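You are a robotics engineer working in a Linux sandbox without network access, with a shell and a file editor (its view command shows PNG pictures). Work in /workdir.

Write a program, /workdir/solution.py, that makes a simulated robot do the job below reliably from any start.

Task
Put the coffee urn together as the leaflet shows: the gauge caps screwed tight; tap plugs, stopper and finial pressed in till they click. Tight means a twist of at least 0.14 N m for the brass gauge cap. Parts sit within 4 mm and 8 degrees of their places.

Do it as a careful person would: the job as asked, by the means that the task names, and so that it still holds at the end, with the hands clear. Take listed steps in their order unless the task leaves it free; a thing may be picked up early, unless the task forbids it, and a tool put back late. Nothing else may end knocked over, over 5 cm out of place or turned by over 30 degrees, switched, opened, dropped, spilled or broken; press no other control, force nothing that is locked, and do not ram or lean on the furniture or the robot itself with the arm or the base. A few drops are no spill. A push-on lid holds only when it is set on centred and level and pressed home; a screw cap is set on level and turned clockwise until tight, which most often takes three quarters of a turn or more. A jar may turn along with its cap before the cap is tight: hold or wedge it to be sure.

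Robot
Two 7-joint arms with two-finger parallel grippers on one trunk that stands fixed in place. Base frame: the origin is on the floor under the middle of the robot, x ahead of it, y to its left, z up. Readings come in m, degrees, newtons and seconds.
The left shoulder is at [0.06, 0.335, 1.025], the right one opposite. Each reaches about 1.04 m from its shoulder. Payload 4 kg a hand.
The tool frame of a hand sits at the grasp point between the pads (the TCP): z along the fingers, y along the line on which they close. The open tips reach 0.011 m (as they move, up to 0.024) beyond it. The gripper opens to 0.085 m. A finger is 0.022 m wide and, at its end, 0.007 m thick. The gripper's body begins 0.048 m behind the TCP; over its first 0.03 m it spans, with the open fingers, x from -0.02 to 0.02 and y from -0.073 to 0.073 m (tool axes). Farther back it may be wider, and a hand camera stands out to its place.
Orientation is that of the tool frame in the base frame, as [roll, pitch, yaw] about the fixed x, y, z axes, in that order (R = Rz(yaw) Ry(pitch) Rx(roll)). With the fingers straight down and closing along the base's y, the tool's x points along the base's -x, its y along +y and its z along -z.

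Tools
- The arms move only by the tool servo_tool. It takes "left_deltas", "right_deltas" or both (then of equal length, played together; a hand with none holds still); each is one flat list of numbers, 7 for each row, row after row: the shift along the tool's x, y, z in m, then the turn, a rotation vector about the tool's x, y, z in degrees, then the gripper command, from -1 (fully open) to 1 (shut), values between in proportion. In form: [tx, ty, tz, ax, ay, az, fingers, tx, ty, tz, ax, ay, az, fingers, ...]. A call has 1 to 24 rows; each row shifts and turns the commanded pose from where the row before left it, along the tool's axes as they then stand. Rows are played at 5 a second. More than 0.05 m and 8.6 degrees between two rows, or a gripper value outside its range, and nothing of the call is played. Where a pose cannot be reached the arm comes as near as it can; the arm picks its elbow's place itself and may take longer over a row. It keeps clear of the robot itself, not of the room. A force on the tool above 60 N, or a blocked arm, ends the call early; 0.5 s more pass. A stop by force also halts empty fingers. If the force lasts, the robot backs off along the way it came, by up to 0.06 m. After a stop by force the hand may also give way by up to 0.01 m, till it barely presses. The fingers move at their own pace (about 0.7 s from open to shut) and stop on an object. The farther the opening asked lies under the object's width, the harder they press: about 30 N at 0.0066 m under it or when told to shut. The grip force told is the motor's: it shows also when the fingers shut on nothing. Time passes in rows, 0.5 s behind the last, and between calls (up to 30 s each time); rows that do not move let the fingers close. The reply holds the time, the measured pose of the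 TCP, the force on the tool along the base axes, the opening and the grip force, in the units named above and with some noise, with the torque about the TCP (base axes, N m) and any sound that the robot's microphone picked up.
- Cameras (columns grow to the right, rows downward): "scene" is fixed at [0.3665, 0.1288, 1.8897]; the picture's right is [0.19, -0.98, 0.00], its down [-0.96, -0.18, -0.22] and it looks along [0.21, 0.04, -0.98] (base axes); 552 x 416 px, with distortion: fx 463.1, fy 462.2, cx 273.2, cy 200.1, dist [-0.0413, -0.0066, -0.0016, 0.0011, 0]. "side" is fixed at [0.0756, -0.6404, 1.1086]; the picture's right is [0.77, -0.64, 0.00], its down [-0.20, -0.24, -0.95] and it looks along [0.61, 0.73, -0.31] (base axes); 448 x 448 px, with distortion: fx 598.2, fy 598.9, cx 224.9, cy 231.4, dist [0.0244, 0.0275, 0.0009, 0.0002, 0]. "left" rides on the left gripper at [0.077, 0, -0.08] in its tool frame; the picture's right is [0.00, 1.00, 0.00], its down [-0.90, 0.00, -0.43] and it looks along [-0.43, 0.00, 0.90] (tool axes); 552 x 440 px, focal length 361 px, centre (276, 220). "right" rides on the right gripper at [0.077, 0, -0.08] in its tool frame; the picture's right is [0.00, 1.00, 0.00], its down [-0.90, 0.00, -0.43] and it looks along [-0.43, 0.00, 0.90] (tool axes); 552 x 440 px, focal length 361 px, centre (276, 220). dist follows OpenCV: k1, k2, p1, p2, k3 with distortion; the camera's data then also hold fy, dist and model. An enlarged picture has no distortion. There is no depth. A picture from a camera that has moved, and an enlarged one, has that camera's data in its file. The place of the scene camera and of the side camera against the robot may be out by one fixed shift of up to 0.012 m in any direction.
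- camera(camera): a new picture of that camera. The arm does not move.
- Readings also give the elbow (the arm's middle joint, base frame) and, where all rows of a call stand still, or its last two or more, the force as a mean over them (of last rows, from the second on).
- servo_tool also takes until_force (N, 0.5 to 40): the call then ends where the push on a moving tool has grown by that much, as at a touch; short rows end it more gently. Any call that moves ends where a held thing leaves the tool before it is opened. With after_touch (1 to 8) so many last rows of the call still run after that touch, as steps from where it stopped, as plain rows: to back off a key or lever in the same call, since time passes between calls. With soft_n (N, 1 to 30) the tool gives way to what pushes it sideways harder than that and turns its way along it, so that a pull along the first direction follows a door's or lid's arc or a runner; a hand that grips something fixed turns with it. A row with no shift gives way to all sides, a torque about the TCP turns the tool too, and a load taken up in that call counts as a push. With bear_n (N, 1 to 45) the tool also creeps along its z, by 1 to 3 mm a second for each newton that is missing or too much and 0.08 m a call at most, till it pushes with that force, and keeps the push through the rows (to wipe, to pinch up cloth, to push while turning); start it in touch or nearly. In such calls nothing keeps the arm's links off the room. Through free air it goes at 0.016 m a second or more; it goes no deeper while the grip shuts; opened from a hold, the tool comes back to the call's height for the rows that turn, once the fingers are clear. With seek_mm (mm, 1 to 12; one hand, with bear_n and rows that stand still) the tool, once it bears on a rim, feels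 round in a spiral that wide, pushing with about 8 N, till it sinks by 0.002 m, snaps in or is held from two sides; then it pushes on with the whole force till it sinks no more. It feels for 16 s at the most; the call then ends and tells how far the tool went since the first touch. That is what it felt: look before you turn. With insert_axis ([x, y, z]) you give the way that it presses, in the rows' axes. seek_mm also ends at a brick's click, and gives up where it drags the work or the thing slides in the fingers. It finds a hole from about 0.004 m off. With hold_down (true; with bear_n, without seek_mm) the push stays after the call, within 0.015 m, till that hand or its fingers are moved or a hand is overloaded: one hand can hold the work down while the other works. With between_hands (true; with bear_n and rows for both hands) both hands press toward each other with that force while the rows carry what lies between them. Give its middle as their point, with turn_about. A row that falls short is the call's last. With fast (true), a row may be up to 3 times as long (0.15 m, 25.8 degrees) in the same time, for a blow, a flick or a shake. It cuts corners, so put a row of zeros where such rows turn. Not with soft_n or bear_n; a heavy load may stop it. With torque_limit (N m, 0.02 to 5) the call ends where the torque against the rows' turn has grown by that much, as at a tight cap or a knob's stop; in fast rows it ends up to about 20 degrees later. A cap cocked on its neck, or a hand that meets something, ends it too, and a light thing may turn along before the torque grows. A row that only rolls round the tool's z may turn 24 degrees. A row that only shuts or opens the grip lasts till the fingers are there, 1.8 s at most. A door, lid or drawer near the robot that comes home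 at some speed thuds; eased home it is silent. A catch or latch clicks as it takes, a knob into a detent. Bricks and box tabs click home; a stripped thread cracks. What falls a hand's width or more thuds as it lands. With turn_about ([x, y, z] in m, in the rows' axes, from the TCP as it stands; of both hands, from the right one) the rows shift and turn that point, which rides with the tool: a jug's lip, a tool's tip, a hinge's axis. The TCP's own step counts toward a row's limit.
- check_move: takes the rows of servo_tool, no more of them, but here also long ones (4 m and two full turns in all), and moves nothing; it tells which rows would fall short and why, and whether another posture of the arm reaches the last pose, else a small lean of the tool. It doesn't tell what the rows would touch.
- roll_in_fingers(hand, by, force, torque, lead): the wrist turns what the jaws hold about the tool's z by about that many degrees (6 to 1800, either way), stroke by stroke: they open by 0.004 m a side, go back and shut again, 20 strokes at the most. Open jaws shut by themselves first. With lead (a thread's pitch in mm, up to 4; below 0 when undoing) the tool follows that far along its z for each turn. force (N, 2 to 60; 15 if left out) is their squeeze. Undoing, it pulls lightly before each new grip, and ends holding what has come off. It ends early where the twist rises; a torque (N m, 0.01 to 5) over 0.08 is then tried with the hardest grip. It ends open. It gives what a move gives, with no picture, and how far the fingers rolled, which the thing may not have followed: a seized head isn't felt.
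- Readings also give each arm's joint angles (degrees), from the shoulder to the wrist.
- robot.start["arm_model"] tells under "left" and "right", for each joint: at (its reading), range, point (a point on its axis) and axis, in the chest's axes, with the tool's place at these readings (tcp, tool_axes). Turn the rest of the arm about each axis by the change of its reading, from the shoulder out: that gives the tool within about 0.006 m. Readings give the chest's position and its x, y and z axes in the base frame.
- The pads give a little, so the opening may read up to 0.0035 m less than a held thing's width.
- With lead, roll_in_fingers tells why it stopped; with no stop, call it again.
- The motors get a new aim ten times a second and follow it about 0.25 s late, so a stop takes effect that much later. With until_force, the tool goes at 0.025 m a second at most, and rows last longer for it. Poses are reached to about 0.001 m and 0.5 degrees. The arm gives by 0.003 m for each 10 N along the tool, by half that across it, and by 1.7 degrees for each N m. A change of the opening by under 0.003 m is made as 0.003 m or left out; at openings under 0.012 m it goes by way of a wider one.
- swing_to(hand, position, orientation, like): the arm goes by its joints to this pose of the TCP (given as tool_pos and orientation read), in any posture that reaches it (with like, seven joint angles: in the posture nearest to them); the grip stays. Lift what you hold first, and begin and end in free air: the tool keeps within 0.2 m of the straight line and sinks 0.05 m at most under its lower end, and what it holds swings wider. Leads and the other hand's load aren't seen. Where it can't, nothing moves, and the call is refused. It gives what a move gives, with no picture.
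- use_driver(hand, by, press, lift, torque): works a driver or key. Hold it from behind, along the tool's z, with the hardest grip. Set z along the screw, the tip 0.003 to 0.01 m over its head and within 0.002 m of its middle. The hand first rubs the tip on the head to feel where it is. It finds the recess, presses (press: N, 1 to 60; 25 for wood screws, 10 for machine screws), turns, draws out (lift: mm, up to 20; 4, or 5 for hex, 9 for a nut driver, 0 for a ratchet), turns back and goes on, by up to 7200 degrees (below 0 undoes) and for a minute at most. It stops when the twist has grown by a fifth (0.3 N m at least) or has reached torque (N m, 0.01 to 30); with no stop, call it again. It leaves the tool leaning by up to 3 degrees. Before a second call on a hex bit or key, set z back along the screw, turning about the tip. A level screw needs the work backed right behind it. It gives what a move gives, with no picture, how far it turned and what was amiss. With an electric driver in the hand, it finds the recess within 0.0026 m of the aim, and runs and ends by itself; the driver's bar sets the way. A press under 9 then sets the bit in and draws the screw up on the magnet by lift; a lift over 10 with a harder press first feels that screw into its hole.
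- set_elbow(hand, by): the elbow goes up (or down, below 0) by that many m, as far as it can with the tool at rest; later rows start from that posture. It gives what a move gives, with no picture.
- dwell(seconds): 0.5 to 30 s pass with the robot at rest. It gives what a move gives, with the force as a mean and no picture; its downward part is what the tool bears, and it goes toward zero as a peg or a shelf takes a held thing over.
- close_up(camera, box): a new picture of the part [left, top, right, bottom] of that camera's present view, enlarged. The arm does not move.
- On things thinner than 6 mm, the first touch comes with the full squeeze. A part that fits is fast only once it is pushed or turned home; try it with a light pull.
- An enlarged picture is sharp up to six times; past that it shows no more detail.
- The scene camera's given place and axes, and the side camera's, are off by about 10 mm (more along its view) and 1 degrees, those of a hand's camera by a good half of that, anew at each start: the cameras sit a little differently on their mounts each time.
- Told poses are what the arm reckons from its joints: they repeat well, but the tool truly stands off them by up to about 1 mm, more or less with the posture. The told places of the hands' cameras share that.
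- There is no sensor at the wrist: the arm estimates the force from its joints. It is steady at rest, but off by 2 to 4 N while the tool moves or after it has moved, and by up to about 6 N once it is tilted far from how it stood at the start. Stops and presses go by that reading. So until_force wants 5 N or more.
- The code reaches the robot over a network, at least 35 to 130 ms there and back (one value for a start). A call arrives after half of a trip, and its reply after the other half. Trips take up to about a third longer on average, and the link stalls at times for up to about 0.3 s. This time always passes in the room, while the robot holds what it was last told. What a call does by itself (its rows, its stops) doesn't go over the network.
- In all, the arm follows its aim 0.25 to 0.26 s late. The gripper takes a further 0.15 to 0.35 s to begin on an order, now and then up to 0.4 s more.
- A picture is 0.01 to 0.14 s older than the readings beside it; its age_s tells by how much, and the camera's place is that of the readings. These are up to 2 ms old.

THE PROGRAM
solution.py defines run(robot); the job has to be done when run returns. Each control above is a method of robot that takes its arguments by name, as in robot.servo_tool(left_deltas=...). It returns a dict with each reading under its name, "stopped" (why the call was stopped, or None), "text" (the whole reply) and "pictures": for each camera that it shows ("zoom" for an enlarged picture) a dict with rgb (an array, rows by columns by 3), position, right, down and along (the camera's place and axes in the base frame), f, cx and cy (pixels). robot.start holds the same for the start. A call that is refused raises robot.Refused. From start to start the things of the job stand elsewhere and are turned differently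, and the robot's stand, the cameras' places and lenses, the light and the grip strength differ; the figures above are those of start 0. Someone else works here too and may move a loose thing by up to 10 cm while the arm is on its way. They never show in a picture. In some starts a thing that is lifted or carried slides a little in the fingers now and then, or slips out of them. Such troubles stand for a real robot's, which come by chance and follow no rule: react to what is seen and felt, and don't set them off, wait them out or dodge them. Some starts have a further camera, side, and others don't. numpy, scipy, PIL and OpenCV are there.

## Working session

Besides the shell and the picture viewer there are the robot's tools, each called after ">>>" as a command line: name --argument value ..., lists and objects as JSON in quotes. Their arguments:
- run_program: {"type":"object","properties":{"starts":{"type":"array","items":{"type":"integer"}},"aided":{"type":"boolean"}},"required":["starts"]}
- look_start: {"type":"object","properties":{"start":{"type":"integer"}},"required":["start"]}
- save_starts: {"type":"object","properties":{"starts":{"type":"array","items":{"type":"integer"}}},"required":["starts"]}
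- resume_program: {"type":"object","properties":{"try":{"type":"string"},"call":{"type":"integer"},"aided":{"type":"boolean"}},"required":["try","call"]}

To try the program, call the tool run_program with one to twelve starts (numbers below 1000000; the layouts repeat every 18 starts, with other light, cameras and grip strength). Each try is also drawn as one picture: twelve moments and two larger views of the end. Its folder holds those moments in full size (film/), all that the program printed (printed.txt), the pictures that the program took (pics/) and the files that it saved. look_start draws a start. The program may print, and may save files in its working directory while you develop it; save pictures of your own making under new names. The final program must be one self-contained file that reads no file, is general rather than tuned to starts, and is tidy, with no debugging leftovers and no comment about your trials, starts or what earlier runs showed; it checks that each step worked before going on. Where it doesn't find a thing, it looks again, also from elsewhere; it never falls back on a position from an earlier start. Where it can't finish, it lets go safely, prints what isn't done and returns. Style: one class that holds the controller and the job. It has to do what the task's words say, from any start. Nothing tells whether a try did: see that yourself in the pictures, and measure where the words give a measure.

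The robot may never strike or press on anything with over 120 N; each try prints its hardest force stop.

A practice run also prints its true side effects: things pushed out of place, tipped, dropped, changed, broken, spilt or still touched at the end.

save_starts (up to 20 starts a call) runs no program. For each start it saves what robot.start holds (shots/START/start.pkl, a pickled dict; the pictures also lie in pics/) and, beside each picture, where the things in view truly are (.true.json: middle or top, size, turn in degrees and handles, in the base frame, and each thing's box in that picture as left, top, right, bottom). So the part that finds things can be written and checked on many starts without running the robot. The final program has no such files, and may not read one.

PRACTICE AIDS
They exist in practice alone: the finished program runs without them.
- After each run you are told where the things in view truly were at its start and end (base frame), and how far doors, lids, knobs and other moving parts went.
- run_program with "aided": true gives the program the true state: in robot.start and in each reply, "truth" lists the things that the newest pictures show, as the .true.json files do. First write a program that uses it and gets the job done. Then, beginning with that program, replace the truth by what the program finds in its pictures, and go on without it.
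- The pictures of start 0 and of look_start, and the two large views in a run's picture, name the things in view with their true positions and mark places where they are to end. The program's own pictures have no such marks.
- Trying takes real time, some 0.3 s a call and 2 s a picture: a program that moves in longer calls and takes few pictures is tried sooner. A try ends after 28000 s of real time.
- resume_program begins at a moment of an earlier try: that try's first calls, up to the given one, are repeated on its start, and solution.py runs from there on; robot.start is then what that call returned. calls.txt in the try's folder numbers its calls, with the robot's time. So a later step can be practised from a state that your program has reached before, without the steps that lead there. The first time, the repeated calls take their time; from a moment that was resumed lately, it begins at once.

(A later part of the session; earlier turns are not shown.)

```bash
cd /workdir; wc -l src/*.py; cat src/a_*.py src/b_*.py
```

```text
  219 src/a_geometry.py
  261 src/b_models.py
  323 src/c_vision.py
  505 src/d_robot.py
  461 src/e_job.py
 1769 total
import functools
import itertools
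import re
from types import SimpleNamespace

import cv2
import numpy as np
from scipy.optimize import least_squares
from scipy.spatial.transform import Rotation

UP = np.array([0.0, 0.0, 1.0])


# ---------------------------------------------------------------- poses (4 x 4 matrices, mm)

def pose_of(position=(0, 0, 0), rotation=None):
    pose = np.eye(4)
    pose[:3, 3] = position
    if rotation is not None:
        pose[:3, :3] = rotation
    return pose


def turned(degrees):
    """Rotation matrix of a rotation vector given in degrees."""
    return cv2.Rodrigues(np.radians(np.asarray(degrees, float)))[0]


def upright(x=0.0, y=0.0, z=0.0, yaw=0.0):
    return pose_of((x, y, z), turned(UP * yaw))


def nudged(pose, change, pivot=(0, 0, 0)):
    """The pose shifted and turned about a pivot, all six numbers along its own axes."""
    rotation = turned(change[3:])
    return pose @ pose_of(np.add(change[:3], pivot) - rotation @ pivot, rotation)


def shifted(pose, offset):
    return pose_of(offset) @ pose


def inverse(pose):
    return pose_of(-pose[:3, 3] @ pose[:3, :3], pose[:3, :3].T)


def apply(pose, points):
    return np.asarray(points, float) @ pose[:3, :3].T + pose[:3, 3]


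def yaw_of(pose):
    return np.degrees(np.arctan2(pose[1, 0], pose[0, 0]))


def lean_of(pose):
    return np.degrees(np.arccos(np.clip(pose[2, 2], -1, 1)))


def gap_between(a, b):
    """Distance (mm) and angle (degrees) from one pose to another."""
    turn = Rotation.from_matrix(a[:3, :3].T @ b[:3, :3])
    return np.linalg.norm(a[:3, 3] - b[:3, 3]), np.degrees(turn.magnitude())


def squares(points):
    """The rows and columns of the points in a map of the floor with 400 by 400 squares of 5 mm."""
    return tuple(np.clip(points[:, :2].T / 5 + [[50], [200]], 0, 399).astype(int))


def hand_axes(heading, tilt):
    """Fingers down and tilted toward the heading, with the camera on the far, upper side."""
    return turned(UP * heading) @ turned((0, -tilt, 0)) @ np.diag([1.0, -1.0, -1.0])


# ---------------------------------------------------------------- shapes

def shape(rings=(), bands=(), lines=(), sides=(), hull=(), tubes=(), boxes=(), colour=None, spots=()):
    """A thing in its own frame, with the origin under its middle and z up.

    Seen as edges: rings (z, radius[, x, y]), bands (rings that show only from the side), lines (from, to), and
    the outlines of round sides (z0, radius0, z1, radius1) and of a smooth body that spans the hull's points.
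    Solid: tubes (z0, z1, outer, inner[, x, y]) and boxes (x0, x1, y0, y1, z0, z1).
    The spots are points of its surface that show its colour.
    """
    def table(rows, width):
        return np.array([tuple(r) + (0,) * (width - len(r)) for r in rows], float).reshape(-1, width)
    bounds = [*boxes, *((x - r, x + r, y - r, y + r, z0, z1) for z0, z1, r, _, x, y in table(tubes, 6))]
    corners = [corner for box in bounds for corner in itertools.product(box[:2], box[2:4], box[4:])]
    return SimpleNamespace(rings=table(rings, 4), bands=table(bands, 4), lines=np.array(lines, float).reshape(-1, 2, 3),
                           sides=table(sides, 4), hull=table(hull, 3),
                           tubes=table(tubes, 6), boxes=table(boxes, 6), corners=table(corners, 3),
                           colour=colour, spots=table(spots, 3), warp=np.eye(4))


def altered(record, **changes):
    return SimpleNamespace(**{**vars(record), **changes})


def warped(form, warp):
    """How a shape looks once it is squeezed or turned (4 x 4) within its frame."""
    return altered(form, warp=warp, spots=apply(warp, form.spots))


def circle(z, radius, count=12):
    angles = np.arange(count) * 2 * np.pi / count
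    return [(radius * np.cos(a), radius * np.sin(a), z) for a in angles]


def frame(x0, x1, y0, y1, z):
    corners = [(x0, y0, z), (x1, y0, z), (x1, y1, z), (x0, y1, z)]
    return [(corners[i - 1], corners[i]) for i in range(4)]


def lathe(profile, bore=None, rings=(), **more):
    """A round thing from its profile of (z, radius) pairs; a bore is (z0, z1, radius)."""
    sides = [(*a, *b) for a, b in zip(profile, profile[1:]) if b[0] > a[0]]
    tubes = []
    for z0, r0, z1, r1 in sides:
        steps = np.linspace((z0, r0), (z1, r1), 2 + int(abs(r1 - r0) // 6))
        for (low, a), (high, b) in zip(steps, steps[1:]):
            hollow = bore is not None and bore[0] <= (low + high) / 2 <= bore[1]
            tubes.append((low, high, min(a, b), bore[2] if hollow else 0))
    mouths = [(z, bore[2]) for z in bore[:2]] if bore else []
    return shape(rings=[*profile, *mouths, *rings], sides=sides, tubes=tubes, **more)


def block(x, y, z0, z1):
    """The edges of a box that reaches x and y to either side."""
    return (frame(-x, x, -y, y, z0) + frame(-x, x, -y, y, z1)
            + [((a, b, z0), (a, b, z1)) for a in (-x, x) for b in (-y, y)])


def rounded(x, y, z0, z1, radius):
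    """Points on the rounded corners of a box that reaches x and y to either side."""
    ways = np.array([way for way in itertools.product((0, 1, 2), repeat=3) if 2 in way], float)
    corner = (x, y, (z1 - z0) / 2) + radius * (ways / np.linalg.norm(ways, axis=1, keepdims=True) - 1)
    return [point * signs + UP * (z0 + z1) / 2 for point in corner for signs in itertools.product((-1, 1), repeat=3)]


def edge_points(form, eye, spacing):
    """Points along the edges of a shape as seen from the eye, and the edges' directions."""
    points, directions, lines = [], [], list(form.lines)
    eye = apply(np.linalg.inv(form.warp), eye)
    for z, radius, x, y in [*form.rings, *(form.bands if np.hypot(*eye[:2]) > 0.3 * abs(eye[2]) else ())]:
        count = int(np.clip(2 * np.pi * radius / spacing, 16, 120))
        angles = (np.arange(count) + 0.5) * 2 * np.pi / count
        points.append(np.c_[x + radius * np.cos(angles), y + radius * np.sin(angles), np.full(count, z)])
        directions.append(np.c_[-np.sin(angles), np.cos(angles), np.zeros(count)])
    if len(form.hull):
        rays = (form.hull - eye) @ np.linalg.svd(eye[None])[2].T
        rim = cv2.convexHull((1000 * rays[:, 1:] / rays[:, :1]).astype(np.float32), returnPoints=False)[:, 0]
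        lines += zip(form.hull[rim], form.hull[np.roll(rim, 1)])
    for z0, r0, z1, r1 in form.sides:
        cosine = (r0 + (r1 - r0) * (eye[2] - z0) / (z1 - z0)) / max(np.hypot(*eye[:2]), 1e-6)
        if abs(cosine) < 0.95:
            for a in np.arctan2(eye[1], eye[0]) + np.array([-1, 1]) * np.arccos(cosine):
                lines.append(np.array([(r * np.cos(a), r * np.sin(a), z) for z, r in ((z0, r0), (z1, r1))]))
    for start, end in lines:
        length = np.linalg.norm(end - start)
        along = (end - start) / length
        sight = (eye - start) / np.linalg.norm(eye - start)
        count = int(np.clip(length * np.linalg.norm(np.cross(along, sight)) / spacing + 0.5, 0, 50))
        points.append(start + np.outer((np.arange(count) + 0.5) / max(count, 1), end - start))
        directions.append(np.tile(along, (count, 1)))
    return apply(form.warp, np.vstack(points)), np.vstack(directions) @ form.warp[:3, :3].T


def hidden(form, points, eye, margin):
    """Which points the shape's solids, grown by the margin, hide from the eye."""
    points = apply(np.linalg.inv(form.warp), points)
    rays = apply(np.linalg.inv(form.warp), eye) - points
    rays = np.where(np.abs(rays) < 1e-9, 1e-9, rays)
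    result = np.zeros(len(points), bool)
    for z0, z1, outer, inner, x, y in form.tubes:
        ends = (np.array([[z0 - margin], [z1 + margin]]) - points[:, 2]) / rays[:, 2]
        first, last = np.maximum(ends.min(0), 0), np.minimum(ends.max(0), 1)
        flat, way = points[:, :2] - (x, y), rays[:, :2]
        nearest = np.clip(-(flat * way).sum(1) / (way * way).sum(1), first, last)
        radii = np.linalg.norm(flat + np.array([first, nearest, last])[..., None] * way, axis=2)
        result |= (first < last) & (radii[1] < outer + margin) & (radii.max(0) > (inner - margin) * (inner > 0))
    for box in form.boxes:
        ends = (np.array([box[0::2] - margin, box[1::2] + margin])[:, None] - points) / rays
        result |= np.maximum(ends.min(0).max(1), 0) < np.minimum(ends.max(0).min(1), 1)
    return result


def skin(form, spacing):
    """Points all over the surface of the shape's solids."""
    def spread(low, high):
        return np.linspace(low, high, 2 + int((high - low) // spacing))
    points = []
    for z0, z1, outer, _, x, y in form.tubes:
        points += [np.add(circle(z, outer, 8 + int(6 * outer // spacing)), (x, y, 0)) for z in spread(z0, z1)]
    for box in form.boxes:
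        cells = np.stack(np.meshgrid(*(spread(*box[k:k + 2]) for k in (0, 2, 4))), -1).reshape(-1, 3)
        points.append(cells[((cells == box[0::2]) | (cells == box[1::2])).any(1)])
    return np.vstack(points)


def gaps_to(form, points, within):
    """For each of the shape's solids its distance from the nearest point, below zero where one lies inside."""
    points = points[((points > form.corners.min(0) - within) & (points < form.corners.max(0) + within)).all(1)]
    if len(points) == 0:
        return []
    beyond = [np.maximum(box[0::2] - points, points - box[1::2]) for box in form.boxes]
    for z0, z1, outer, inner, x, y in form.tubes:
        radii = np.hypot(points[:, 0] - x, points[:, 1] - y)
        beyond.append(np.c_[np.maximum(radii - outer, inner - radii if inner else -outer),
                            np.maximum(z0 - points[:, 2], points[:, 2] - z1)])
    return [(np.linalg.norm(np.maximum(b, 0), axis=1) + np.minimum(b.max(1), 0)).min() for b in beyond]


def between(start, end, step, turn_step=8.0):
    """Poses in even steps along the straight way from start to end, the start left out."""
    turn = Rotation.from_matrix(start[:3, :3].T @ end[:3, :3]).as_rotvec(degrees=True)
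    shift = end[:3, 3] - start[:3, 3]
    count = int(max(np.linalg.norm(shift) / step, np.linalg.norm(turn) / turn_step)) + 1
    return [pose_of(start[:3, 3] + share * shift, start[:3, :3] @ turned(share * turn))
            for share in np.arange(1, count + 1) / count]


EDGE_CONTRAST = 0.035
EDGE_NOISE = 0.5

# Ranges of log(red / green), log(green / blue) and log(brightness), all against the table's white.
COLOURS = {
    'brass': ((0.08, 0.36), (0.35, 9), (-1.6, 9)), 'wood': ((0.08, 0.36), (0.2, 1.0), (-1.2, 9)),
    'orange': ((0.36, 1.0), (0.5, 9), (-1.4, 9)), 'red': ((0.85, 9), (-0.5, 1.0), (-1.4, 9)),
    'blue': ((-9, -0.1), (-9, -0.3), (-1.4, 9)), 'black': ((-9, 9), (-9, 9), (-9, -1.2)),
    'grey': ((-0.12, 0.12), (-0.2, 0.12), (-3, 9)), 'greenish': ((-0.4, -0.025), (-0.1, 0.4), (-1.4, 9)),
    'green': ((-0.4, -0.06), (-0.1, 0.4), (-1.4, 9))}


def tip_of(width):
    """How far the finger tips reach beyond the TCP at this opening."""
    return 24.3 - 57.15 + np.sqrt(57.15 ** 2 - (width / 2 - 6.2) ** 2)


def strip_border(width, inset):
    """Points round the light strip on each finger's side, so far inside its border."""
    border = [(y, z) for y in (1.8 + inset, 7.1 - inset) for z in range(-35, -14, 4)]
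    border += [(y, inset - 37.25) for y in (3, 4, 5, 6)]
    return np.array([(10.5, side * (width / 2 + y), tip_of(width) + z) for y, z in border for side in (-1, 1)])


def gripper_shape(width):
    """The fingers with their links, and the whole hand with its camera and wrist, in the tool frame."""
    tip, half = tip_of(width), width / 2
    finger = [(-10.8, 10.8, half, half + 7, tip - 37.5, tip), (-9, 9, half, half + 13, tip - 37.5, tip - 6),
              (-14, 14, half + 8, half + 20, tip - 42, tip - 28), (-14, 14, half + 3, half + 31, tip - 58, tip - 40),
              (-19, 19, 0, 62 + 0.13 * width, -100, -62), (-19, 19, half + 3, 48 + 0.25 * width, -66, tip - 56)]
    fingers = finger + [(x0, x1, -y1, -y0, z0, z1) for x0, x1, y0, y1, z0, z1 in finger]
    body = [(-20, 20, -38, 38, -100, -48), (-55, 38, -38, 38, -145, -83), (38, 99, -24, 24, -125, -83),
            (-46, 80, -46, 46, -180, -140), (-48, 48, -48, 48, -350, -180)]
    strip = [((y, -37), (y, -7)) for y in (1.8, 7.1)] + [((2, z), (6.5, z)) for z in (-37.25, -2.55)]
    lines = [[(10.5, side * (half + y), tip + z) for y, z in line] for line in strip for side in (-1, 1)]
    return shape(lines=lines, boxes=fingers), shape(boxes=fingers + body)


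GAUGES = [(-94, 40), (-94, -40)]
TAPS = [(-150, 40), (-150, -40)]
FILLER = (0, -99)

URN = shape(
    rings=[(198, 76.4), (198, 73.2), (196.5, 71.55), (190, 57.8), (187.7, 55.7)]
    + [(*ring, *at) for at in GAUGES for ring in ((195, 9.6), (195, 7.9), (193.6, 6.6), (116, 10.6), (116, 8.65))]
    + [(*ring, *at) for at in TAPS for ring in ((108, 12.2), (108, 7.65), (106.6, 6.56))]
    + [(*ring, *FILLER) for ring in ((186, 15), (186, 12.27), (184.6, 11.15))],
    lines=[((-190, -70, z), (-190, 70, z)) for z in (0,)]
    + [((-188, y, z), (-110, y, z)) for y in (-76.6, 76.6) for z in (0, 12)],
    tubes=[(0, 190, 75, 58), (190, 198, 76.4, 73.2), (151, 186, 15, 12.3, *FILLER)]
    + [(*tube, *at) for at in GAUGES for tube in ((183, 195, 9.6, 7.9), (167, 183, 11.6, 6.7), (92, 116, 10.6, 8.7))]
    + [(*tube, *at) for at in TAPS for tube in ((80, 108, 12.2, 7.7), (67, 80, 5, 0))],
    boxes=[(-190, -60, -76.6, 76.6, 0, 4), (-190, -109, 71.5, 76.6, 0, 12), (-190, -109, -76.6, -71.5, 0, 12),
           (-113, -109, -76.6, 76.6, 0, 12), (-140, -60, 34, 46, 88, 100), (-140, -60, -46, -34, 88, 100)])


def plug_shape(colour):
    return lathe([(0, 6), (18, 6), (18, 8.5), (22, 8.5)], hull=rounded(5.2, 17.6, 22.7, 41.6, 1.9),
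                 boxes=[(-4.6, 4.6, -17, 17, 23.3, 41.2)], colour=colour,
                 spots=[(x, y, z) for y in (-12, -4, 4, 12) for x, z in ((0, 42), (-5.2, 33), (5.2, 33))])


SHAPES = {
    'urn': URN,
    'rack': shape(lines=block(22.5, 100, 0, 25), boxes=[(-22.5, 22.5, -100, 100, 0, 25)], colour='wood',
                  spots=[(x, y, 25) for x in (-15, 15) for y in range(-90, 91, 20)]),
    'tray': shape(lines=block(70, 36, 0, 20) + frame(-67, 67, -33, 33, 20) + frame(-67, 67, -33, 33, 3),
                  boxes=[(-70, 70, -36, 36, 0, 3), (-70, 70, -36, -33, 0, 20), (-70, 70, 33, 36, 0, 20),
                         (-70, -67, -36, 36, 0, 20), (67, 70, -36, 36, 0, 20)],
                  colour='grey', spots=[(x, y, 3) for y in (-20, 0, 20) for x in (-50, -25, 0, 25, 50)]),
    'grid': shape(lines=block(32, 66, 0, 10), boxes=[(-32, 32, -66, 66, 0, 10), (-12, 12, -3, 3, 10, 28)],
                  colour='black', spots=[(x, y, 10) for x in (-29, 0, 29) for y in range(-63, 64, 21)]),
    'blue plug': plug_shape('blue'),
    'red plug': plug_shape('red'),
    'glass': lathe([(0.5, 5.9), (104, 5.9)], bands=[(z, 6.4) for z in (22, 37.5, 53, 68, 83)],
                   colour='greenish', spots=circle(105, 4.5, 8) + circle(95, 6, 6)),
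    'seal': lathe([(0, 9.35), (9, 9.35)], bore=(0, 8.3, 6.5), colour='orange',
                  spots=circle(9, 8) + circle(4.5, 9.4)),
    'cap': lathe([(0, 13.75), (26.3, 13.7), (28, 12.3)], bore=(0, 26, 10.3), colour='brass',
                 spots=circle(28, 8) + circle(14, 14) + circle(0, 12)),
    'stopper': lathe([(0, 10.2), (12, 10.4), (12, 15), (25, 15), (28, 12)], colour='black',
                     spots=circle(28, 8) + circle(19, 15) + circle(0, 6)),
    'pot': lathe([(0, 54), (100, 54), (100, 63), (103, 63), (103, 54), (120, 54)], bore=(3, 118.6, 50.5),
                 colour='grey', spots=circle(103, 59) + circle(3, 30)),
    'basket': lathe([(0, 46.8), (45, 47), (45, 55.85), (48, 55.85), (48, 47), (61, 47)], bore=(38, 59.8, 43.9),
                    rings=[(38, 36.7)], colour='brass', spots=circle(48, 53) + circle(25, 47)),
    'spreader': lathe([(0, 41.55), (2, 41.55), (2, 3.3), (7, 3.3), (7, 9), (23, 9), (25.5, 7)], colour='black',
                      spots=circle(25.5, 4, 6) + circle(16, 9, 6)),
    'lid': lathe([(0.5, 70), (35.8, 70), (52, 52), (62, 12.3), (78, 12.3), (80, 10.5), (80, 4), (90, 4)],
                 colour='black', spots=circle(80, 8, 6) + circle(70, 12.3, 6)),
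    'finial': shape(rings=[(0, 9), (0, 4.5), (13, 9)], sides=[(0, 9, 13, 9)],
                    hull=[p for ring in ((13, 9), (19, 12.2), (26, 11.5), (33.8, 6), (37, 0)) for p in circle(*ring, 20)],
                    tubes=[(0, 17, 9, 0), (17, 25, 11.3, 0), (18.5, 20, 12.1, 0), (25, 31, 7.5, 0), (31, 36, 2, 0)],
                    colour='brass', spots=circle(29, 9) + circle(7, 9.1)),
}
FALLEN_SHAPES = {**SHAPES, 'glass': altered(SHAPES['glass'], colour='green', spots=np.array(
    [spot for z in range(12, 100, 16) for spot in circle(z, 5.9, 7)]))}
COUNTS = {kind: 2 if kind in ('glass', 'seal', 'cap') else 1 for kind in SHAPES}
RACK_FEET = {'glass': 5, 'blue plug': 7, 'red plug': 7}
RACK_HOLES = {75: 'glass', 28: 'glass', -22: 'blue plug', -78: 'red plug'}
OBLONG = ('rack', 'tray', 'grid', 'blue plug', 'red plug')
WIDE = ('tray', 'grid', 'pot', 'basket', 'spreader', 'lid')
REVERSIBLE = ('glass', 'seal')
FLAT = ('tray', 'grid', 'spreader', 'lid')

# The angles from upright at which a part that has fallen over can come to rest.
LEANS = {'blue plug': (102,), 'red plug': (102,), 'glass': (90,), 'seal': (90,), 'cap': (90, 180),
         'stopper': (66, 90, 180), 'pot': (85,), 'basket': (79,), 'finial': (80,)}


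def handling(width, low, back, tilts, entry, spots=((0, 0),), spare=(13, 7), lift=25, slide=0, short=0,
             clicks=False, squeeze=0):
    """How a part is held and put in, in its own frame.

    The fingers close along its y on a spot of this width; the pads' lowest corner is at the height
    low, so far back from the spot. The hand's tilts and spare openings are listed best first. The
    part comes free after the lift, and meets its seat's guides at the entry height; where there is
    no room above the seat, it slides in from so far in front.
    """
    return SimpleNamespace(**locals())


HANDLING = {
    'tray': handling(3, 8, 10, (8, 0), 8, spots=((0, -34.5), (0, 34.5)), spare=(20, 12), slide=64, short=4.5),
    'grid': handling(6, 12, 2, (50,), 16, spare=(18, 12), slide=64),
    'blue plug': handling(36, 24, 3, (45,), 18, spare=(7,), lift=35, clicks=True),
    'red plug': handling(36, 24, 3, (45,), 18, spare=(7,), lift=35, clicks=True),
    'glass': handling(12, 94, 1.5, (35, 25, 45), 92, lift=35),
    'seal': handling(18.7, 1, 2, (22, 30, 40), 13, squeeze=13),
    'cap': handling(27.6, 12, 4, (25, 35, 45), 16),
    'stopper': handling(29.6, 13.5, 3, (30, 40, 20), 12, clicks=True),
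    'pot': handling(5, 105, 6, (30, 40, 20), 104, spots=((0, 52.2), (0, -52.2)), spare=(17,)),
    'basket': handling(3.5, 50, 4, (30, 40, 20), 45, spots=((0, 45.5), (0, -45.5)), spare=(17,)),
    'spreader': handling(18, 9, 5, (20, 30), 23),
    'lid': handling(24.6, 64, 2, (35, 45, 25), 38),
    'finial': handling(24.5, 10, 2, (35, 45, 25, 55), 11, clicks=True),
}

# Where a small part may be held just to move it: the height, the width there, and the turn of the line of closing.
ACROSS, SIDEWAYS, ENDWAYS = (0, 0, 0), (0, 0, 90), (90, 0, 0)
PLUG_HOLDS = [(23, 36, ACROSS), (34, 11.2, SIDEWAYS), (6, 12, ACROSS), (21, 42, ENDWAYS)]
PASSING_HOLDS = {
    'blue plug': PLUG_HOLDS, 'red plug': PLUG_HOLDS, 'glass': [(height, 12, ACROSS) for height in (52, 78, 26)],
    'seal': [(4.5, 18.7, ACROSS), (4.5, 9, ENDWAYS)], 'cap': [(14, 27.6, ACROSS), (14, 28, ENDWAYS)],
    'stopper': [(18, 29.6, ACROSS), (14, 28, ENDWAYS)], 'finial': [(19, 24.5, ACROSS), (18.5, 37, ENDWAYS)]}

# The leaflet's steps in their order: the part, what it goes on, and its seat there.
LEAFLET = [
    ('tray', 'urn', upright(-150, 0, 4, -90)), ('grid', 'tray', upright(0, 0, 4, 90)),
    ('blue plug', 'urn', upright(*TAPS[0], 90)), ('red plug', 'urn', upright(*TAPS[1], 90)),
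    *((kind, 'urn', upright(*at, z)) for kind, z in (('glass', 103), ('seal', 195), ('cap', 190)) for at in GAUGES),
    ('stopper', 'urn', upright(*FILLER, 174)), ('pot', 'urn', upright(z=90)), ('basket', 'urn', upright(z=165)),
    ('spreader', 'basket', upright(z=38)), ('lid', 'urn', upright(z=190)), ('finial', 'lid', upright(z=80)),
]
TRIES_ASIDE = [(0, 0, 0), (0, 0, 0), (-2, 0, 0), (2, 0, 0), (0, 2, 0), (0, -2, 0)]
CAP_TRAVEL = 4
CAP_LEAST_TURN = 500
CAP_PITCH = 1.5
CAP_TORQUE = 0.28

TABLE = SimpleNamespace(x=(490, 960), y=(-350, 680), z=720)
MIDDLE = 110
SHOULDERS = {'left': np.array([60, 335, 1025]), 'right': np.array([60, -335, 1025])}
SIDES = {'left': 1, 'right': -1}
EASY_POSTURE = [0, 20, 0, 100, 0, 50, 0]
FREE_HEIGHT = 1120

# Viewpoints over a hand's half of the table: x, distance from the middle, height, heading and tilt.
VIEWPOINTS = [(600, 275, 490, 0, 30), (620, 0, 500, 0, 30), (760, 260, 460, 0, 25), (660, 400, 440, -60, 40),
              (520, 250, 440, 0, 25), (780, 60, 480, -10, 32)]

# The loose things in the order of the search, and the likeness from which each is taken as found.
SURE = {'grid': 0.6, 'basket': 0.5, 'pot': 0.42, 'lid': 0.38, 'spreader': 0.42, 'tray': 0.38, 'rack': 0.3, 'blue plug': 0.33,
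        'red plug': 0.33, 'glass': 0.17, 'stopper': 0.45, 'cap': 0.4, 'finial': 0.5, 'seal': 0.45}
SURE_FALLEN = 0.3
RIVALS = {'cap': [('finial', -0.15)], 'finial': [('cap', 0.15)]}


@functools.lru_cache(maxsize=None)
def hand_skin(width):
    return skin(gripper_shape(width)[1], 6)


@functools.lru_cache(maxsize=None)
def skin_of(kind):
    return skin(SHAPES[kind], 5)


@functools.lru_cache(maxsize=None)
def middle_of(kind):
    return UP * skin_of(kind)[:, 2].max() / 2


@functools.lru_cache(maxsize=None)
def radius_of(kind):
    return np.linalg.norm(skin_of(kind) - middle_of(kind), axis=1).max()


def search_step(kind):
    """The step (mm) of a first search for a part that may lie in any way."""
    return 2.8 if kind == 'glass' else np.clip(radius_of(kind) / 9, 2.2, 4.5)


def orientations(kind):
    """Rotations that cover the ways in which a part may lie, near enough to one another for a first search."""
    apart = np.degrees(2.4 * search_step(kind) / radius_of(kind))
    most, tilt = (30, 15) if kind in FLAT else (90 if kind in REVERSIBLE else 180, apart)
    for lean in np.linspace(0, most, int(np.ceil(most / tilt)) + 1):
        for heading in np.linspace(0, 2 * np.pi, 1 + int(360 * np.sin(np.radians(lean)) / tilt), endpoint=False):
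            for spin in np.arange(0, 180, apart) if kind in OBLONG else [0]:
                yield turned((lean * np.cos(heading), lean * np.sin(heading), 0)) @ turned(UP * spin)


@functools.lru_cache(maxsize=None)
def rests(kind):
    """The leans and poses in which a part rests on a level floor, with its middle over the origin."""
    found = []
    for lean, spin in itertools.product((0, *LEANS.get(kind, ())), (0, 180)):
        rotation = turned((0, lean, 0)) @ turned(UP * spin)
        position = -rotation[0] @ middle_of(kind), 0, -(skin_of(kind) @ rotation[2]).min()
        found.append((lean, pose_of(position, rotation)))
    return found


def swing_of(kind, pose):
    """The turn about the vertical (degrees) that moves a part's ends by a millimetre; zero if no turn shows."""
    if kind not in OBLONG and abs(pose[2, 2]) > 0.95:
        return 0.0
    return np.degrees(1 / np.hypot(*pose[:2, :3] @ (skin_of(kind) - middle_of(kind)).T).max())


def spins(kind, pose):
    """The poses in which a part looks the same as in this one."""
    poses = [pose]
    if kind in REVERSIBLE and lean_of(pose) > 45:
        poses.append(nudged(pose, (0, 0, 0, 0, 180, 0), middle_of(kind)))
    return [pose @ upright(yaw=yaw) for pose in poses for yaw in range(0, 360, 180 if kind in OBLONG else 15)]


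def grips(kind, final):
    """Ways to hold a part, with the tool's pose in the part's frame; only the final ones can put it in its seat."""
    how = HANDLING[kind]

    def grip(cost, axes, spot, on_pad, width=how.width):
        pose = pose_of(spot - axes @ np.add(on_pad, UP * tip_of(width)), axes)
        return SimpleNamespace(cost=cost, pose=pose, width=width, squeeze=how.squeeze * (width == how.width))

    for rank, tilt in enumerate(how.tilts):
        for x, y in how.spots:
            yield grip(1.5 * rank, hand_axes(0, tilt), (x - how.back, y, how.low), (-11, 0, 0))
    for cost, depth in () if kind in WIDE else ((40, 7), (43, 4.3), (46, 1.5)):
        if final:
            for tilt in (90, 75):
                yield grip(cost + (90 - tilt) / 5, hand_axes(0, tilt), UP * (how.low + 11), -UP * depth)
        else:
            for rank, (height, width, turn) in enumerate(PASSING_HOLDS[kind]):
                for axes in (turned(turn) @ hand_axes(0, tilt) for tilt in range(-180, 180, 15)):
                    lean = min((lean for lean, rest in rests(kind) if rest[2, :3] @ axes[:, 2] < -0.4), default=np.inf)
                    yield grip(cost + 6 * rank + lean / 2, axes, UP * height, -UP * depth, width)
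```

```bash
cd /workdir; cat src/c_*.py
```

```text
# ---------------------------------------------------------------- finding shapes in pictures

def developed(rgb, white):
    """A picture's tones for finding edges, and its hues. The fourth tone is the faint green by which glass shows."""
    logs = np.log((cv2.GaussianBlur(rgb.astype(np.float32), (0, 0), 0.7) + 6) / (white + 6))
    hues = np.dstack([logs[..., 0] - logs[..., 1], logs[..., 1] - logs[..., 2], logs.max(2)])
    green = np.clip(-0.03 - hues[..., 0], 0, 0.08) * np.clip(hues[..., 2] + 1.4, 0, 1)
    tone = np.dstack([np.sqrt(rgb / 255 + 0.01), 2 * green]).astype(np.float32)
    return dict(rgb=rgb, hues=hues, tone=tone, smooth=cv2.GaussianBlur(tone, (0, 0), 0.7), fields={})


def eye_of(view):
    return apply(view.tool, view.mount[:3, 3])


def pixels(view, pose, points):
    seen = apply(inverse(view.tool @ view.mount) @ pose, points)
    return view.centre + view.f * seen[..., :2] / np.maximum(seen[..., 2:], 1.0)


def pixel_size(view, pose):
    """Millimetres for a pixel at the place of the pose."""
    return max(apply(inverse(view.tool @ view.mount), pose[:3, 3])[2], 60.0) / view.f


def sample(image, places):
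    """The image at places (..., ..., 2); zero outside it."""
    return cv2.remap(image, (places - 0.5).astype(np.float32), None, cv2.INTER_LINEAR)


def screened(points, eye, others, margin):
    """Which points any of the others, given as (shape, pose) and grown by the margin, hide from the eye."""
    result = np.zeros(len(points), bool)
    for form, pose in others:
        result |= hidden(form, apply(inverse(pose), points), apply(inverse(pose), eye), margin)
    return result


def in_sight(view, form, pose, points, others):
    """Which points of the shape show in the picture; others are (shape, pose) that may hide them."""
    places = pixels(view, pose, points)
    framed = ((places > 4) & (places < np.array(view.tone.shape[1::-1]) - 4)).all(1)
    screens = [(form, pose), (view.gripper, view.tool), *others]
    return framed & ~screened(apply(pose, points), eye_of(view), screens, -0.4)


def outline(view, form, pose, spacing, others=()):
    """The edge points of the shape that show in the picture, and their normals there."""
    eye = apply(inverse(pose), eye_of(view))
    points, directions = edge_points(form, eye, spacing)
    seen = in_sight(view, form, pose, points, others)
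    points, directions = points[seen], directions[seen]
    along = pixels(view, pose, points + 0.1 * directions) - pixels(view, pose, points)
    along /= np.linalg.norm(along, axis=1, keepdims=True) + 1e-12
    return points, along[:, ::-1] * (1, -1)


def edge_field(view, step):
    """Edge direction (as a doubled angle) times a saturating strength, for a search in steps of so many pixels."""
    step = round(max(step, 0.7) * 2) / 2
    if step not in view.fields:
        sigma = max(0.7, step / 3)
        tone = cv2.GaussianBlur(view.tone, (0, 0), sigma)
        gx, gy = (cv2.Sobel(tone, cv2.CV_32F, dx, 1 - dx, scale=(sigma + 0.5) / 8) for dx in (1, 0))
        xx, yy, xy = ((a * b).sum(2) for a, b in ((gx, gx), (gy, gy), (gx, gy)))
        field = np.dstack([xx - yy, 2 * xy]) / (xx + yy + EDGE_CONTRAST ** 2)[..., None]
        view.fields[step] = cv2.GaussianBlur(field, (0, 0), step / 2.5)
    return view.fields[step]


def match(view, form, pose, shifts, step, others=()):
    """How well the picture's edges agree with the shape at the pose, for each shift along its axes."""
    scale = pixel_size(view, pose)
    points, normals = outline(view, form, pose, max(2 * step, 4 * scale), others)
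    if len(points) < 12:
        return np.zeros(len(shifts))
    doubled = np.c_[normals[:, 0] ** 2 - normals[:, 1] ** 2, 2 * normals[:, 0] * normals[:, 1]]
    found = sample(edge_field(view, step / scale), pixels(view, pose, points + shifts[:, None]))
    return np.einsum('snk,nk->s', found, doubled) / len(points)


def colour_mask(view, colour):
    """One where the picture shows the colour, zero elsewhere."""
    if colour not in view.fields:
        low, high = np.array(COLOURS[colour]).T
        view.fields[colour] = ((view.hues > low) & (view.hues < high)).all(2).astype(np.float32)
    return view.fields[colour]


def tint(view, form, pose, shifts, others=()):
    """The share of the shape's spots that show its colour, for each shift along its axes."""
    spots = form.spots[in_sight(view, form, pose, form.spots, others)]
    if len(spots) == 0:
        return np.ones(len(shifts))
    return sample(colour_mask(view, form.colour), pixels(view, pose, spots + shifts[:, None])).mean(1)


def agreement(view, form, pose, shifts, step, others=()):
    """How well edges and colours together bear out the shape, for each shift along its axes."""
    return match(view, form, pose, shifts, step, others) * (1 + tint(view, form, pose, shifts, others))


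def grid(reach, step):
    """Shifts up to the reach along each of three axes."""
    axes = [np.arange(-(r // step), r // step + 1) * step for r in reach]
    return np.stack(np.meshgrid(*axes), -1).reshape(-1, 3).astype(float)


def scan(view, form, anchors, shifts, step, others=(), peaks=1):
    """The likeliest poses of the shape around each anchor (shifts along the base's axes), the best first."""
    found = []
    for anchor in anchors:
        own = shifts @ anchor[:3, :3]
        share = tint(view, form, anchor, own, others)
        own, share = own[share > 0.4], share[share > 0.4]
        scores = match(view, form, anchor, own, step, others) * share if len(own) else share
        for _ in range(peaks):
            if scores.max(initial=0) > 0:
                best = own[scores.argmax()]
                found.append((scores.max(), anchor @ pose_of(best)))
                scores[np.linalg.norm(own - best, axis=1) < 15] = 0
    return sorted(found, key=lambda item: -item[0])


def home_in(view, form, pose, reach, step, turn=(0, 0, 0), others=(), pivot=(0, 0, 0)):
    """The best pose within a reach along the shape's axes and a turn either way, in ever finer steps."""
    reach, turn = np.array(reach, float), np.array(turn, float)
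    size = np.linalg.norm(edge_points(form, UP * 1000, 6)[0] - pivot, axis=1).max()
    while True:
        shifts, turn_step = grid(reach, step), np.degrees(1.5 * step / size)
        count = int(np.linalg.norm(turn) / turn_step + 0.5)
        trials = [nudged(pose, np.r_[0, 0, 0, turn * k / max(count, 1)], pivot) for k in range(-count, count + 1)]
        scores = np.array([agreement(view, form, trial, shifts, step, others) for trial in trials])
        best, shift = np.unravel_index(scores.argmax(), scores.shape)
        pose = trials[best] @ pose_of(shifts[shift])
        if step < 1.5 * pixel_size(view, pose) or step < 0.7:
            return pose
        turn *= min(1, turn_step / (np.linalg.norm(turn) + 1e-9))
        reach, step = np.minimum(reach, 1.01 * step), step / 2


def likeness(view, form, pose, others=()):
    """From 0 to 1: how well the picture's edges and colours bear out the shape at this pose."""
    here = np.zeros((1, 3))
    edges = match(view, form, pose, here, max(1.5 * pixel_size(view, pose), 0.6), others)[0]
    return edges * min(1.0, 0.2 + tint(view, form, pose, here, others)[0])


def share_in_sight(view, form, pose, others=()):
    """The share of the shape's edges that neither the picture's border nor another thing hides."""
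    eye = apply(inverse(pose), eye_of(view))
    points = edge_points(form, eye, 4)[0]
    return in_sight(view, form, pose, points, others).sum() / max((~hidden(form, points, eye, -0.4)).sum(), 1)


def nearest_edges(view, form, pose, reach, others=()):
    """For each edge point of the shape, the clearest edge of the picture within reach (mm) across it."""
    scale = pixel_size(view, pose)
    points, normals = outline(view, form, pose, 4 * scale, others)
    if len(points) == 0:
        return SimpleNamespace(points=points, normals=normals, places=normals, scale=scale)
    places = pixels(view, pose, points)
    width = max(1.5, reach / scale)
    offsets = np.arange(-width - 1, width + 1.01, 0.5)
    across = places[:, None] + offsets[:, None] * normals[:, None]
    along = (normals[:, ::-1] * (1, -1))[:, None]
    profile = sum(sample(view.smooth, across + k * along) for k in (-1.5, 0, 1.5)) / 3
    slope, offsets = np.linalg.norm(profile[:, 2:] - profile[:, :-2], axis=2), offsets[1:-1]
    before, here, after = slope[:, :-2], slope[:, 1:-1], slope[:, 2:]
    merit = np.where((here >= before) & (here > after), here, 0) * np.exp(-(offsets[1:-1] / width) ** 2)
    best = np.arange(len(points)), merit.argmax(1)
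    bend = before[best] - 2 * here[best] + after[best] - 1e-9
    offset = offsets[1:-1][best[1]] + np.clip(0.25 * (before[best] - after[best]) / bend, -0.25, 0.25)
    clear = merit.max(1) > 0.6 * EDGE_CONTRAST
    return SimpleNamespace(points=points[clear], normals=normals[clear], scale=scale,
                           places=(places + offset[:, None] * normals)[clear])


def misfit(view, pose, edges):
    """Millimetres by which each edge point lies beside its edge in the picture."""
    return ((pixels(view, pose, edges.points) - edges.places) * edges.normals).sum(1) * edges.scale


def robust_step(residuals, values, spreads, tolerance):
    """One outlier-proof least-squares step; each value is drawn toward zero by its spread."""
    start = residuals(values)
    free = np.flatnonzero(spreads)
    slopes = np.array([residuals(values + 0.01 * np.eye(len(values))[k]) - start for k in free]).T / 0.01
    prior = 1 / np.asarray(spreads, float)[free] ** 2
    change = np.zeros(len(free))
    for _ in range(8):
        weights = 1 / (1 + ((start + slopes @ change) / tolerance) ** 2) ** 2 / EDGE_NOISE ** 2
        change = -np.linalg.solve((slopes.T * weights) @ slopes + np.diag(prior),
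                                  slopes.T @ (weights * start) + prior * values[free])
    values = values.copy()
    values[free] += change
    return values


def refine(views, form, pose, spreads, others=(), pivot=(0, 0, 0), reaches=(1.0, 0.7, 0.5)):
    """The pose fitted to the edges in the pictures; the spreads tell how freely it may shift and turn."""
    def misfits(change):
        return np.concatenate([misfit(view, nudged(pose, change, pivot), own) for view, own in zip(views, edges)])

    change = np.zeros(6)
    for reach in reaches:
        edges = [nearest_edges(view, form, nudged(pose, change, pivot), reach, others) for view in views]
        if sum(len(own.points) for own in edges) < 8:
            return pose
        change = robust_step(misfits, change, spreads, max(reach, 1.5 * edges[0].scale) / 2)
    return nudged(pose, change, pivot)


def find_fingers(view, width):
    """The pose in which the fingers appear, by their light strips."""
    light, pose, sight = view.smooth[..., :3].mean(2), view.tool, view.mount[:3, 2]

    def contrast(trial, shifts, inset):
        inside, outside = (sample(light, pixels(view, trial, strip_border(width, way) + shifts[:, None]))
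                           for way in (inset, -inset))
        return np.clip(inside - outside, -0.1, 0.1).mean(1)

    for reach, step, inset, turns in ((22, 1.5, 1.8, [0]), (4, 0.5, 1.0, np.arange(-2, 2.1, 0.5)),
                                      (1.5, 0.25, 0.4, np.arange(-0.6, 0.7, 0.2))):
        shifts = grid((reach,) * 3, step)
        trials = [nudged(pose, np.r_[0, 0, 0, sight * turn]) for turn in turns]
        scores = np.array([contrast(trial, shifts, inset) for trial in trials])
        best, shift = np.unravel_index(scores.argmax(), scores.shape)
        pose = trials[best] @ pose_of(shifts[shift])
    return refine([altered(view, gripper=shape())], view.gripper, pose, [3, 3, 3, 1, 1, 1], reaches=(0.7, 0.5, 0.4))


def fit_in_fingers(view, form, known, others, wide):
    """The pose of a held part that may have slid since it was known, and its likeness."""
    spot = apply(inverse(known) @ view.tool, (0, 0, 12))
    sight = spot - apply(inverse(known) @ view.tool, view.mount[:3, 3])
    sight /= np.linalg.norm(sight)
    across = np.cross(sight, (0, 1, 0))
    if wide:
        sway = 2.0 if abs(spot[1]) > 20 else 0.3
        spreads = [2, 0.4, 2, sway, 1.5, sway]
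        starts = [home_in(view, form, known, (6, 0, 7.5), 1.5, (0, 0, 0), others, spot),
                  home_in(view, form, known, (4, 0, 4), 2, (3.5 * sway, 0, 0), others, spot)]
    else:
        spreads = [2, 0.4, 2, 0.3, 0.4, 0]
        shifts = np.outer(np.arange(-7, 7.1, 0.5), across)
        starts = [known @ pose_of(shifts[agreement(view, form, known, shifts, 1, others).argmax()])]
    fits = [refine([view], form, pose, spreads, others, spot) for pose in (known, *starts)]
    qualities = [likeness(view, form, pose, others) - 0.04 * (pose is not fits[0]) for pose in fits]
    pose = fits[np.argmax(qualities)]
    if not wide:  # A small part's size in the picture tells too little of its distance.
        pose = pose @ pose_of(sight * (sight @ (apply(inverse(pose) @ known, spot) - spot)))
    return pose, max(qualities)


def triangulate(first, second, form, pose, depths, others=()):
    """The pose as fitted in the first view, moved along the line of sight to where the second bears it out best."""
    sight = pose[:3, 3] - eye_of(first)
    trials = [shifted(pose, sight / sight[2] * depth) for depth in depths]
    fits = [refine([second], form, trial, [0.4, 0.4, 0.1, 0, 0, 0], others, reaches=(0.5,)) for trial in trials]
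    qualities = [likeness(second, form, fit, others) for fit in fits]
    return trials[np.argmax(qualities)], max(qualities)


def plausibility(views, kind, pose, shifts, step, floor):
    """The views' agreement with a part for each shift along its axes, less where it would sink into the floor."""
    sunk = floor - 2 - apply(pose, skin_of(kind))[:, 2].min() - shifts @ pose[2, :3]
    return sum(agreement(view, FALLEN_SHAPES[kind], pose, shifts, step) for view in views) - 0.04 * np.maximum(sunk, 0)


def climb(views, kind, pose, floor):
    """A part's pose, shifted and turned freely in ever finer steps for as long as the views bear it out better."""
    axes = np.eye(3)[:3 if kind in OBLONG else 2]
    step, swing = search_step(kind), np.degrees(1 / radius_of(kind))
    for _ in range(25):
        shifts, turns = grid((step,) * 3, step), np.r_[[(0, 0, 0)], axes, -axes] * step * swing
        trials = [nudged(pose, np.r_[0, 0, 0, turn], middle_of(kind)) for turn in turns]
        scores = np.array([plausibility(views, kind, trial, shifts, 1.5 * step, floor) for trial in trials])
        best, shift = np.unravel_index(scores.argmax(), scores.shape)
        if scores.max() > scores[0, len(shifts) // 2] + 0.005:
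            pose = trials[best] @ pose_of(shifts[shift])
        elif step < 1:
            break
        else:
            step /= 2
    spreads = np.r_[1, 1, 1, swing * axes.sum(0)]
    return refine(views, SHAPES[kind], pose, spreads, pivot=middle_of(kind))


def fit_freely(views, kind, guesses, floor):
    """The pose that two views bear out best, from scored guesses that lack the depth in the first."""
    fits = []
    for score, pose in guesses:
        sight = middle_of(kind) - apply(inverse(pose), eye_of(views[0]))
        shifts = np.outer(np.arange(-1, 1, 0.03) * (radius_of(kind) + 15), sight / np.linalg.norm(sight))
        scores = plausibility(views[1:], kind, pose, shifts, search_step(kind), floor) / 2
        fits.append((score + scores.max(), pose @ pose_of(shifts[scores.argmax()])))
    poses = [climb(views, kind, pose, floor) for _, pose in sorted(fits, key=lambda fit: -fit[0])[:8]]
    return max(poses, key=lambda pose: plausibility(views, kind, pose, np.zeros((1, 3)), 1, floor)[0])


def calibrate(views, urn_poses, finger_poses=()):
    """The camera's true seat on the hand and the urn's pose, from how urn and fingers appeared in each view."""
    urn_marks = np.array(circle(198, 75, 4) + [(*at, z) for at in GAUGES for z in (116, 195)]
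                         + [(*at, 108) for at in TAPS] + [(*FILLER, 186)])
    finger_marks = np.array([(10, y, z) for y in (-46, 46) for z in (-15, 8)])
    first = upright(*urn_poses[0][:3, 3], yaw_of(urn_poses[0]))
    spreads = np.array([7, 7, 7, 0.8, 0.8, 0.8, 30, 30, 30, 0.1, 0.1, 10])

    def errors(view, mount, pose, appeared, marks):
        change = pixels(altered(view, mount=mount), pose, marks) - pixels(view, appeared, marks)
        return change.ravel() * pixel_size(view, appeared @ pose_of(marks.mean(0)))

    def residuals(values):
        mount, urn = nudged(views[0].mount, values[:6]), nudged(first, values[6:])
        return np.concatenate([errors(view, mount, urn, pose, urn_marks) for view, pose in zip(views, urn_poses)]
                              + [4 * errors(view, mount, view.tool, pose, finger_marks) for view, pose in finger_poses]
                              + [0.5 * values / spreads])

    fit = least_squares(residuals, np.zeros(12), loss='soft_l1', f_scale=1.0)
    return nudged(views[0].mount, fit.x[:6]), nudged(first, fit.x[6:]), np.sqrt(np.mean(fit.fun[:-12] ** 2))
```

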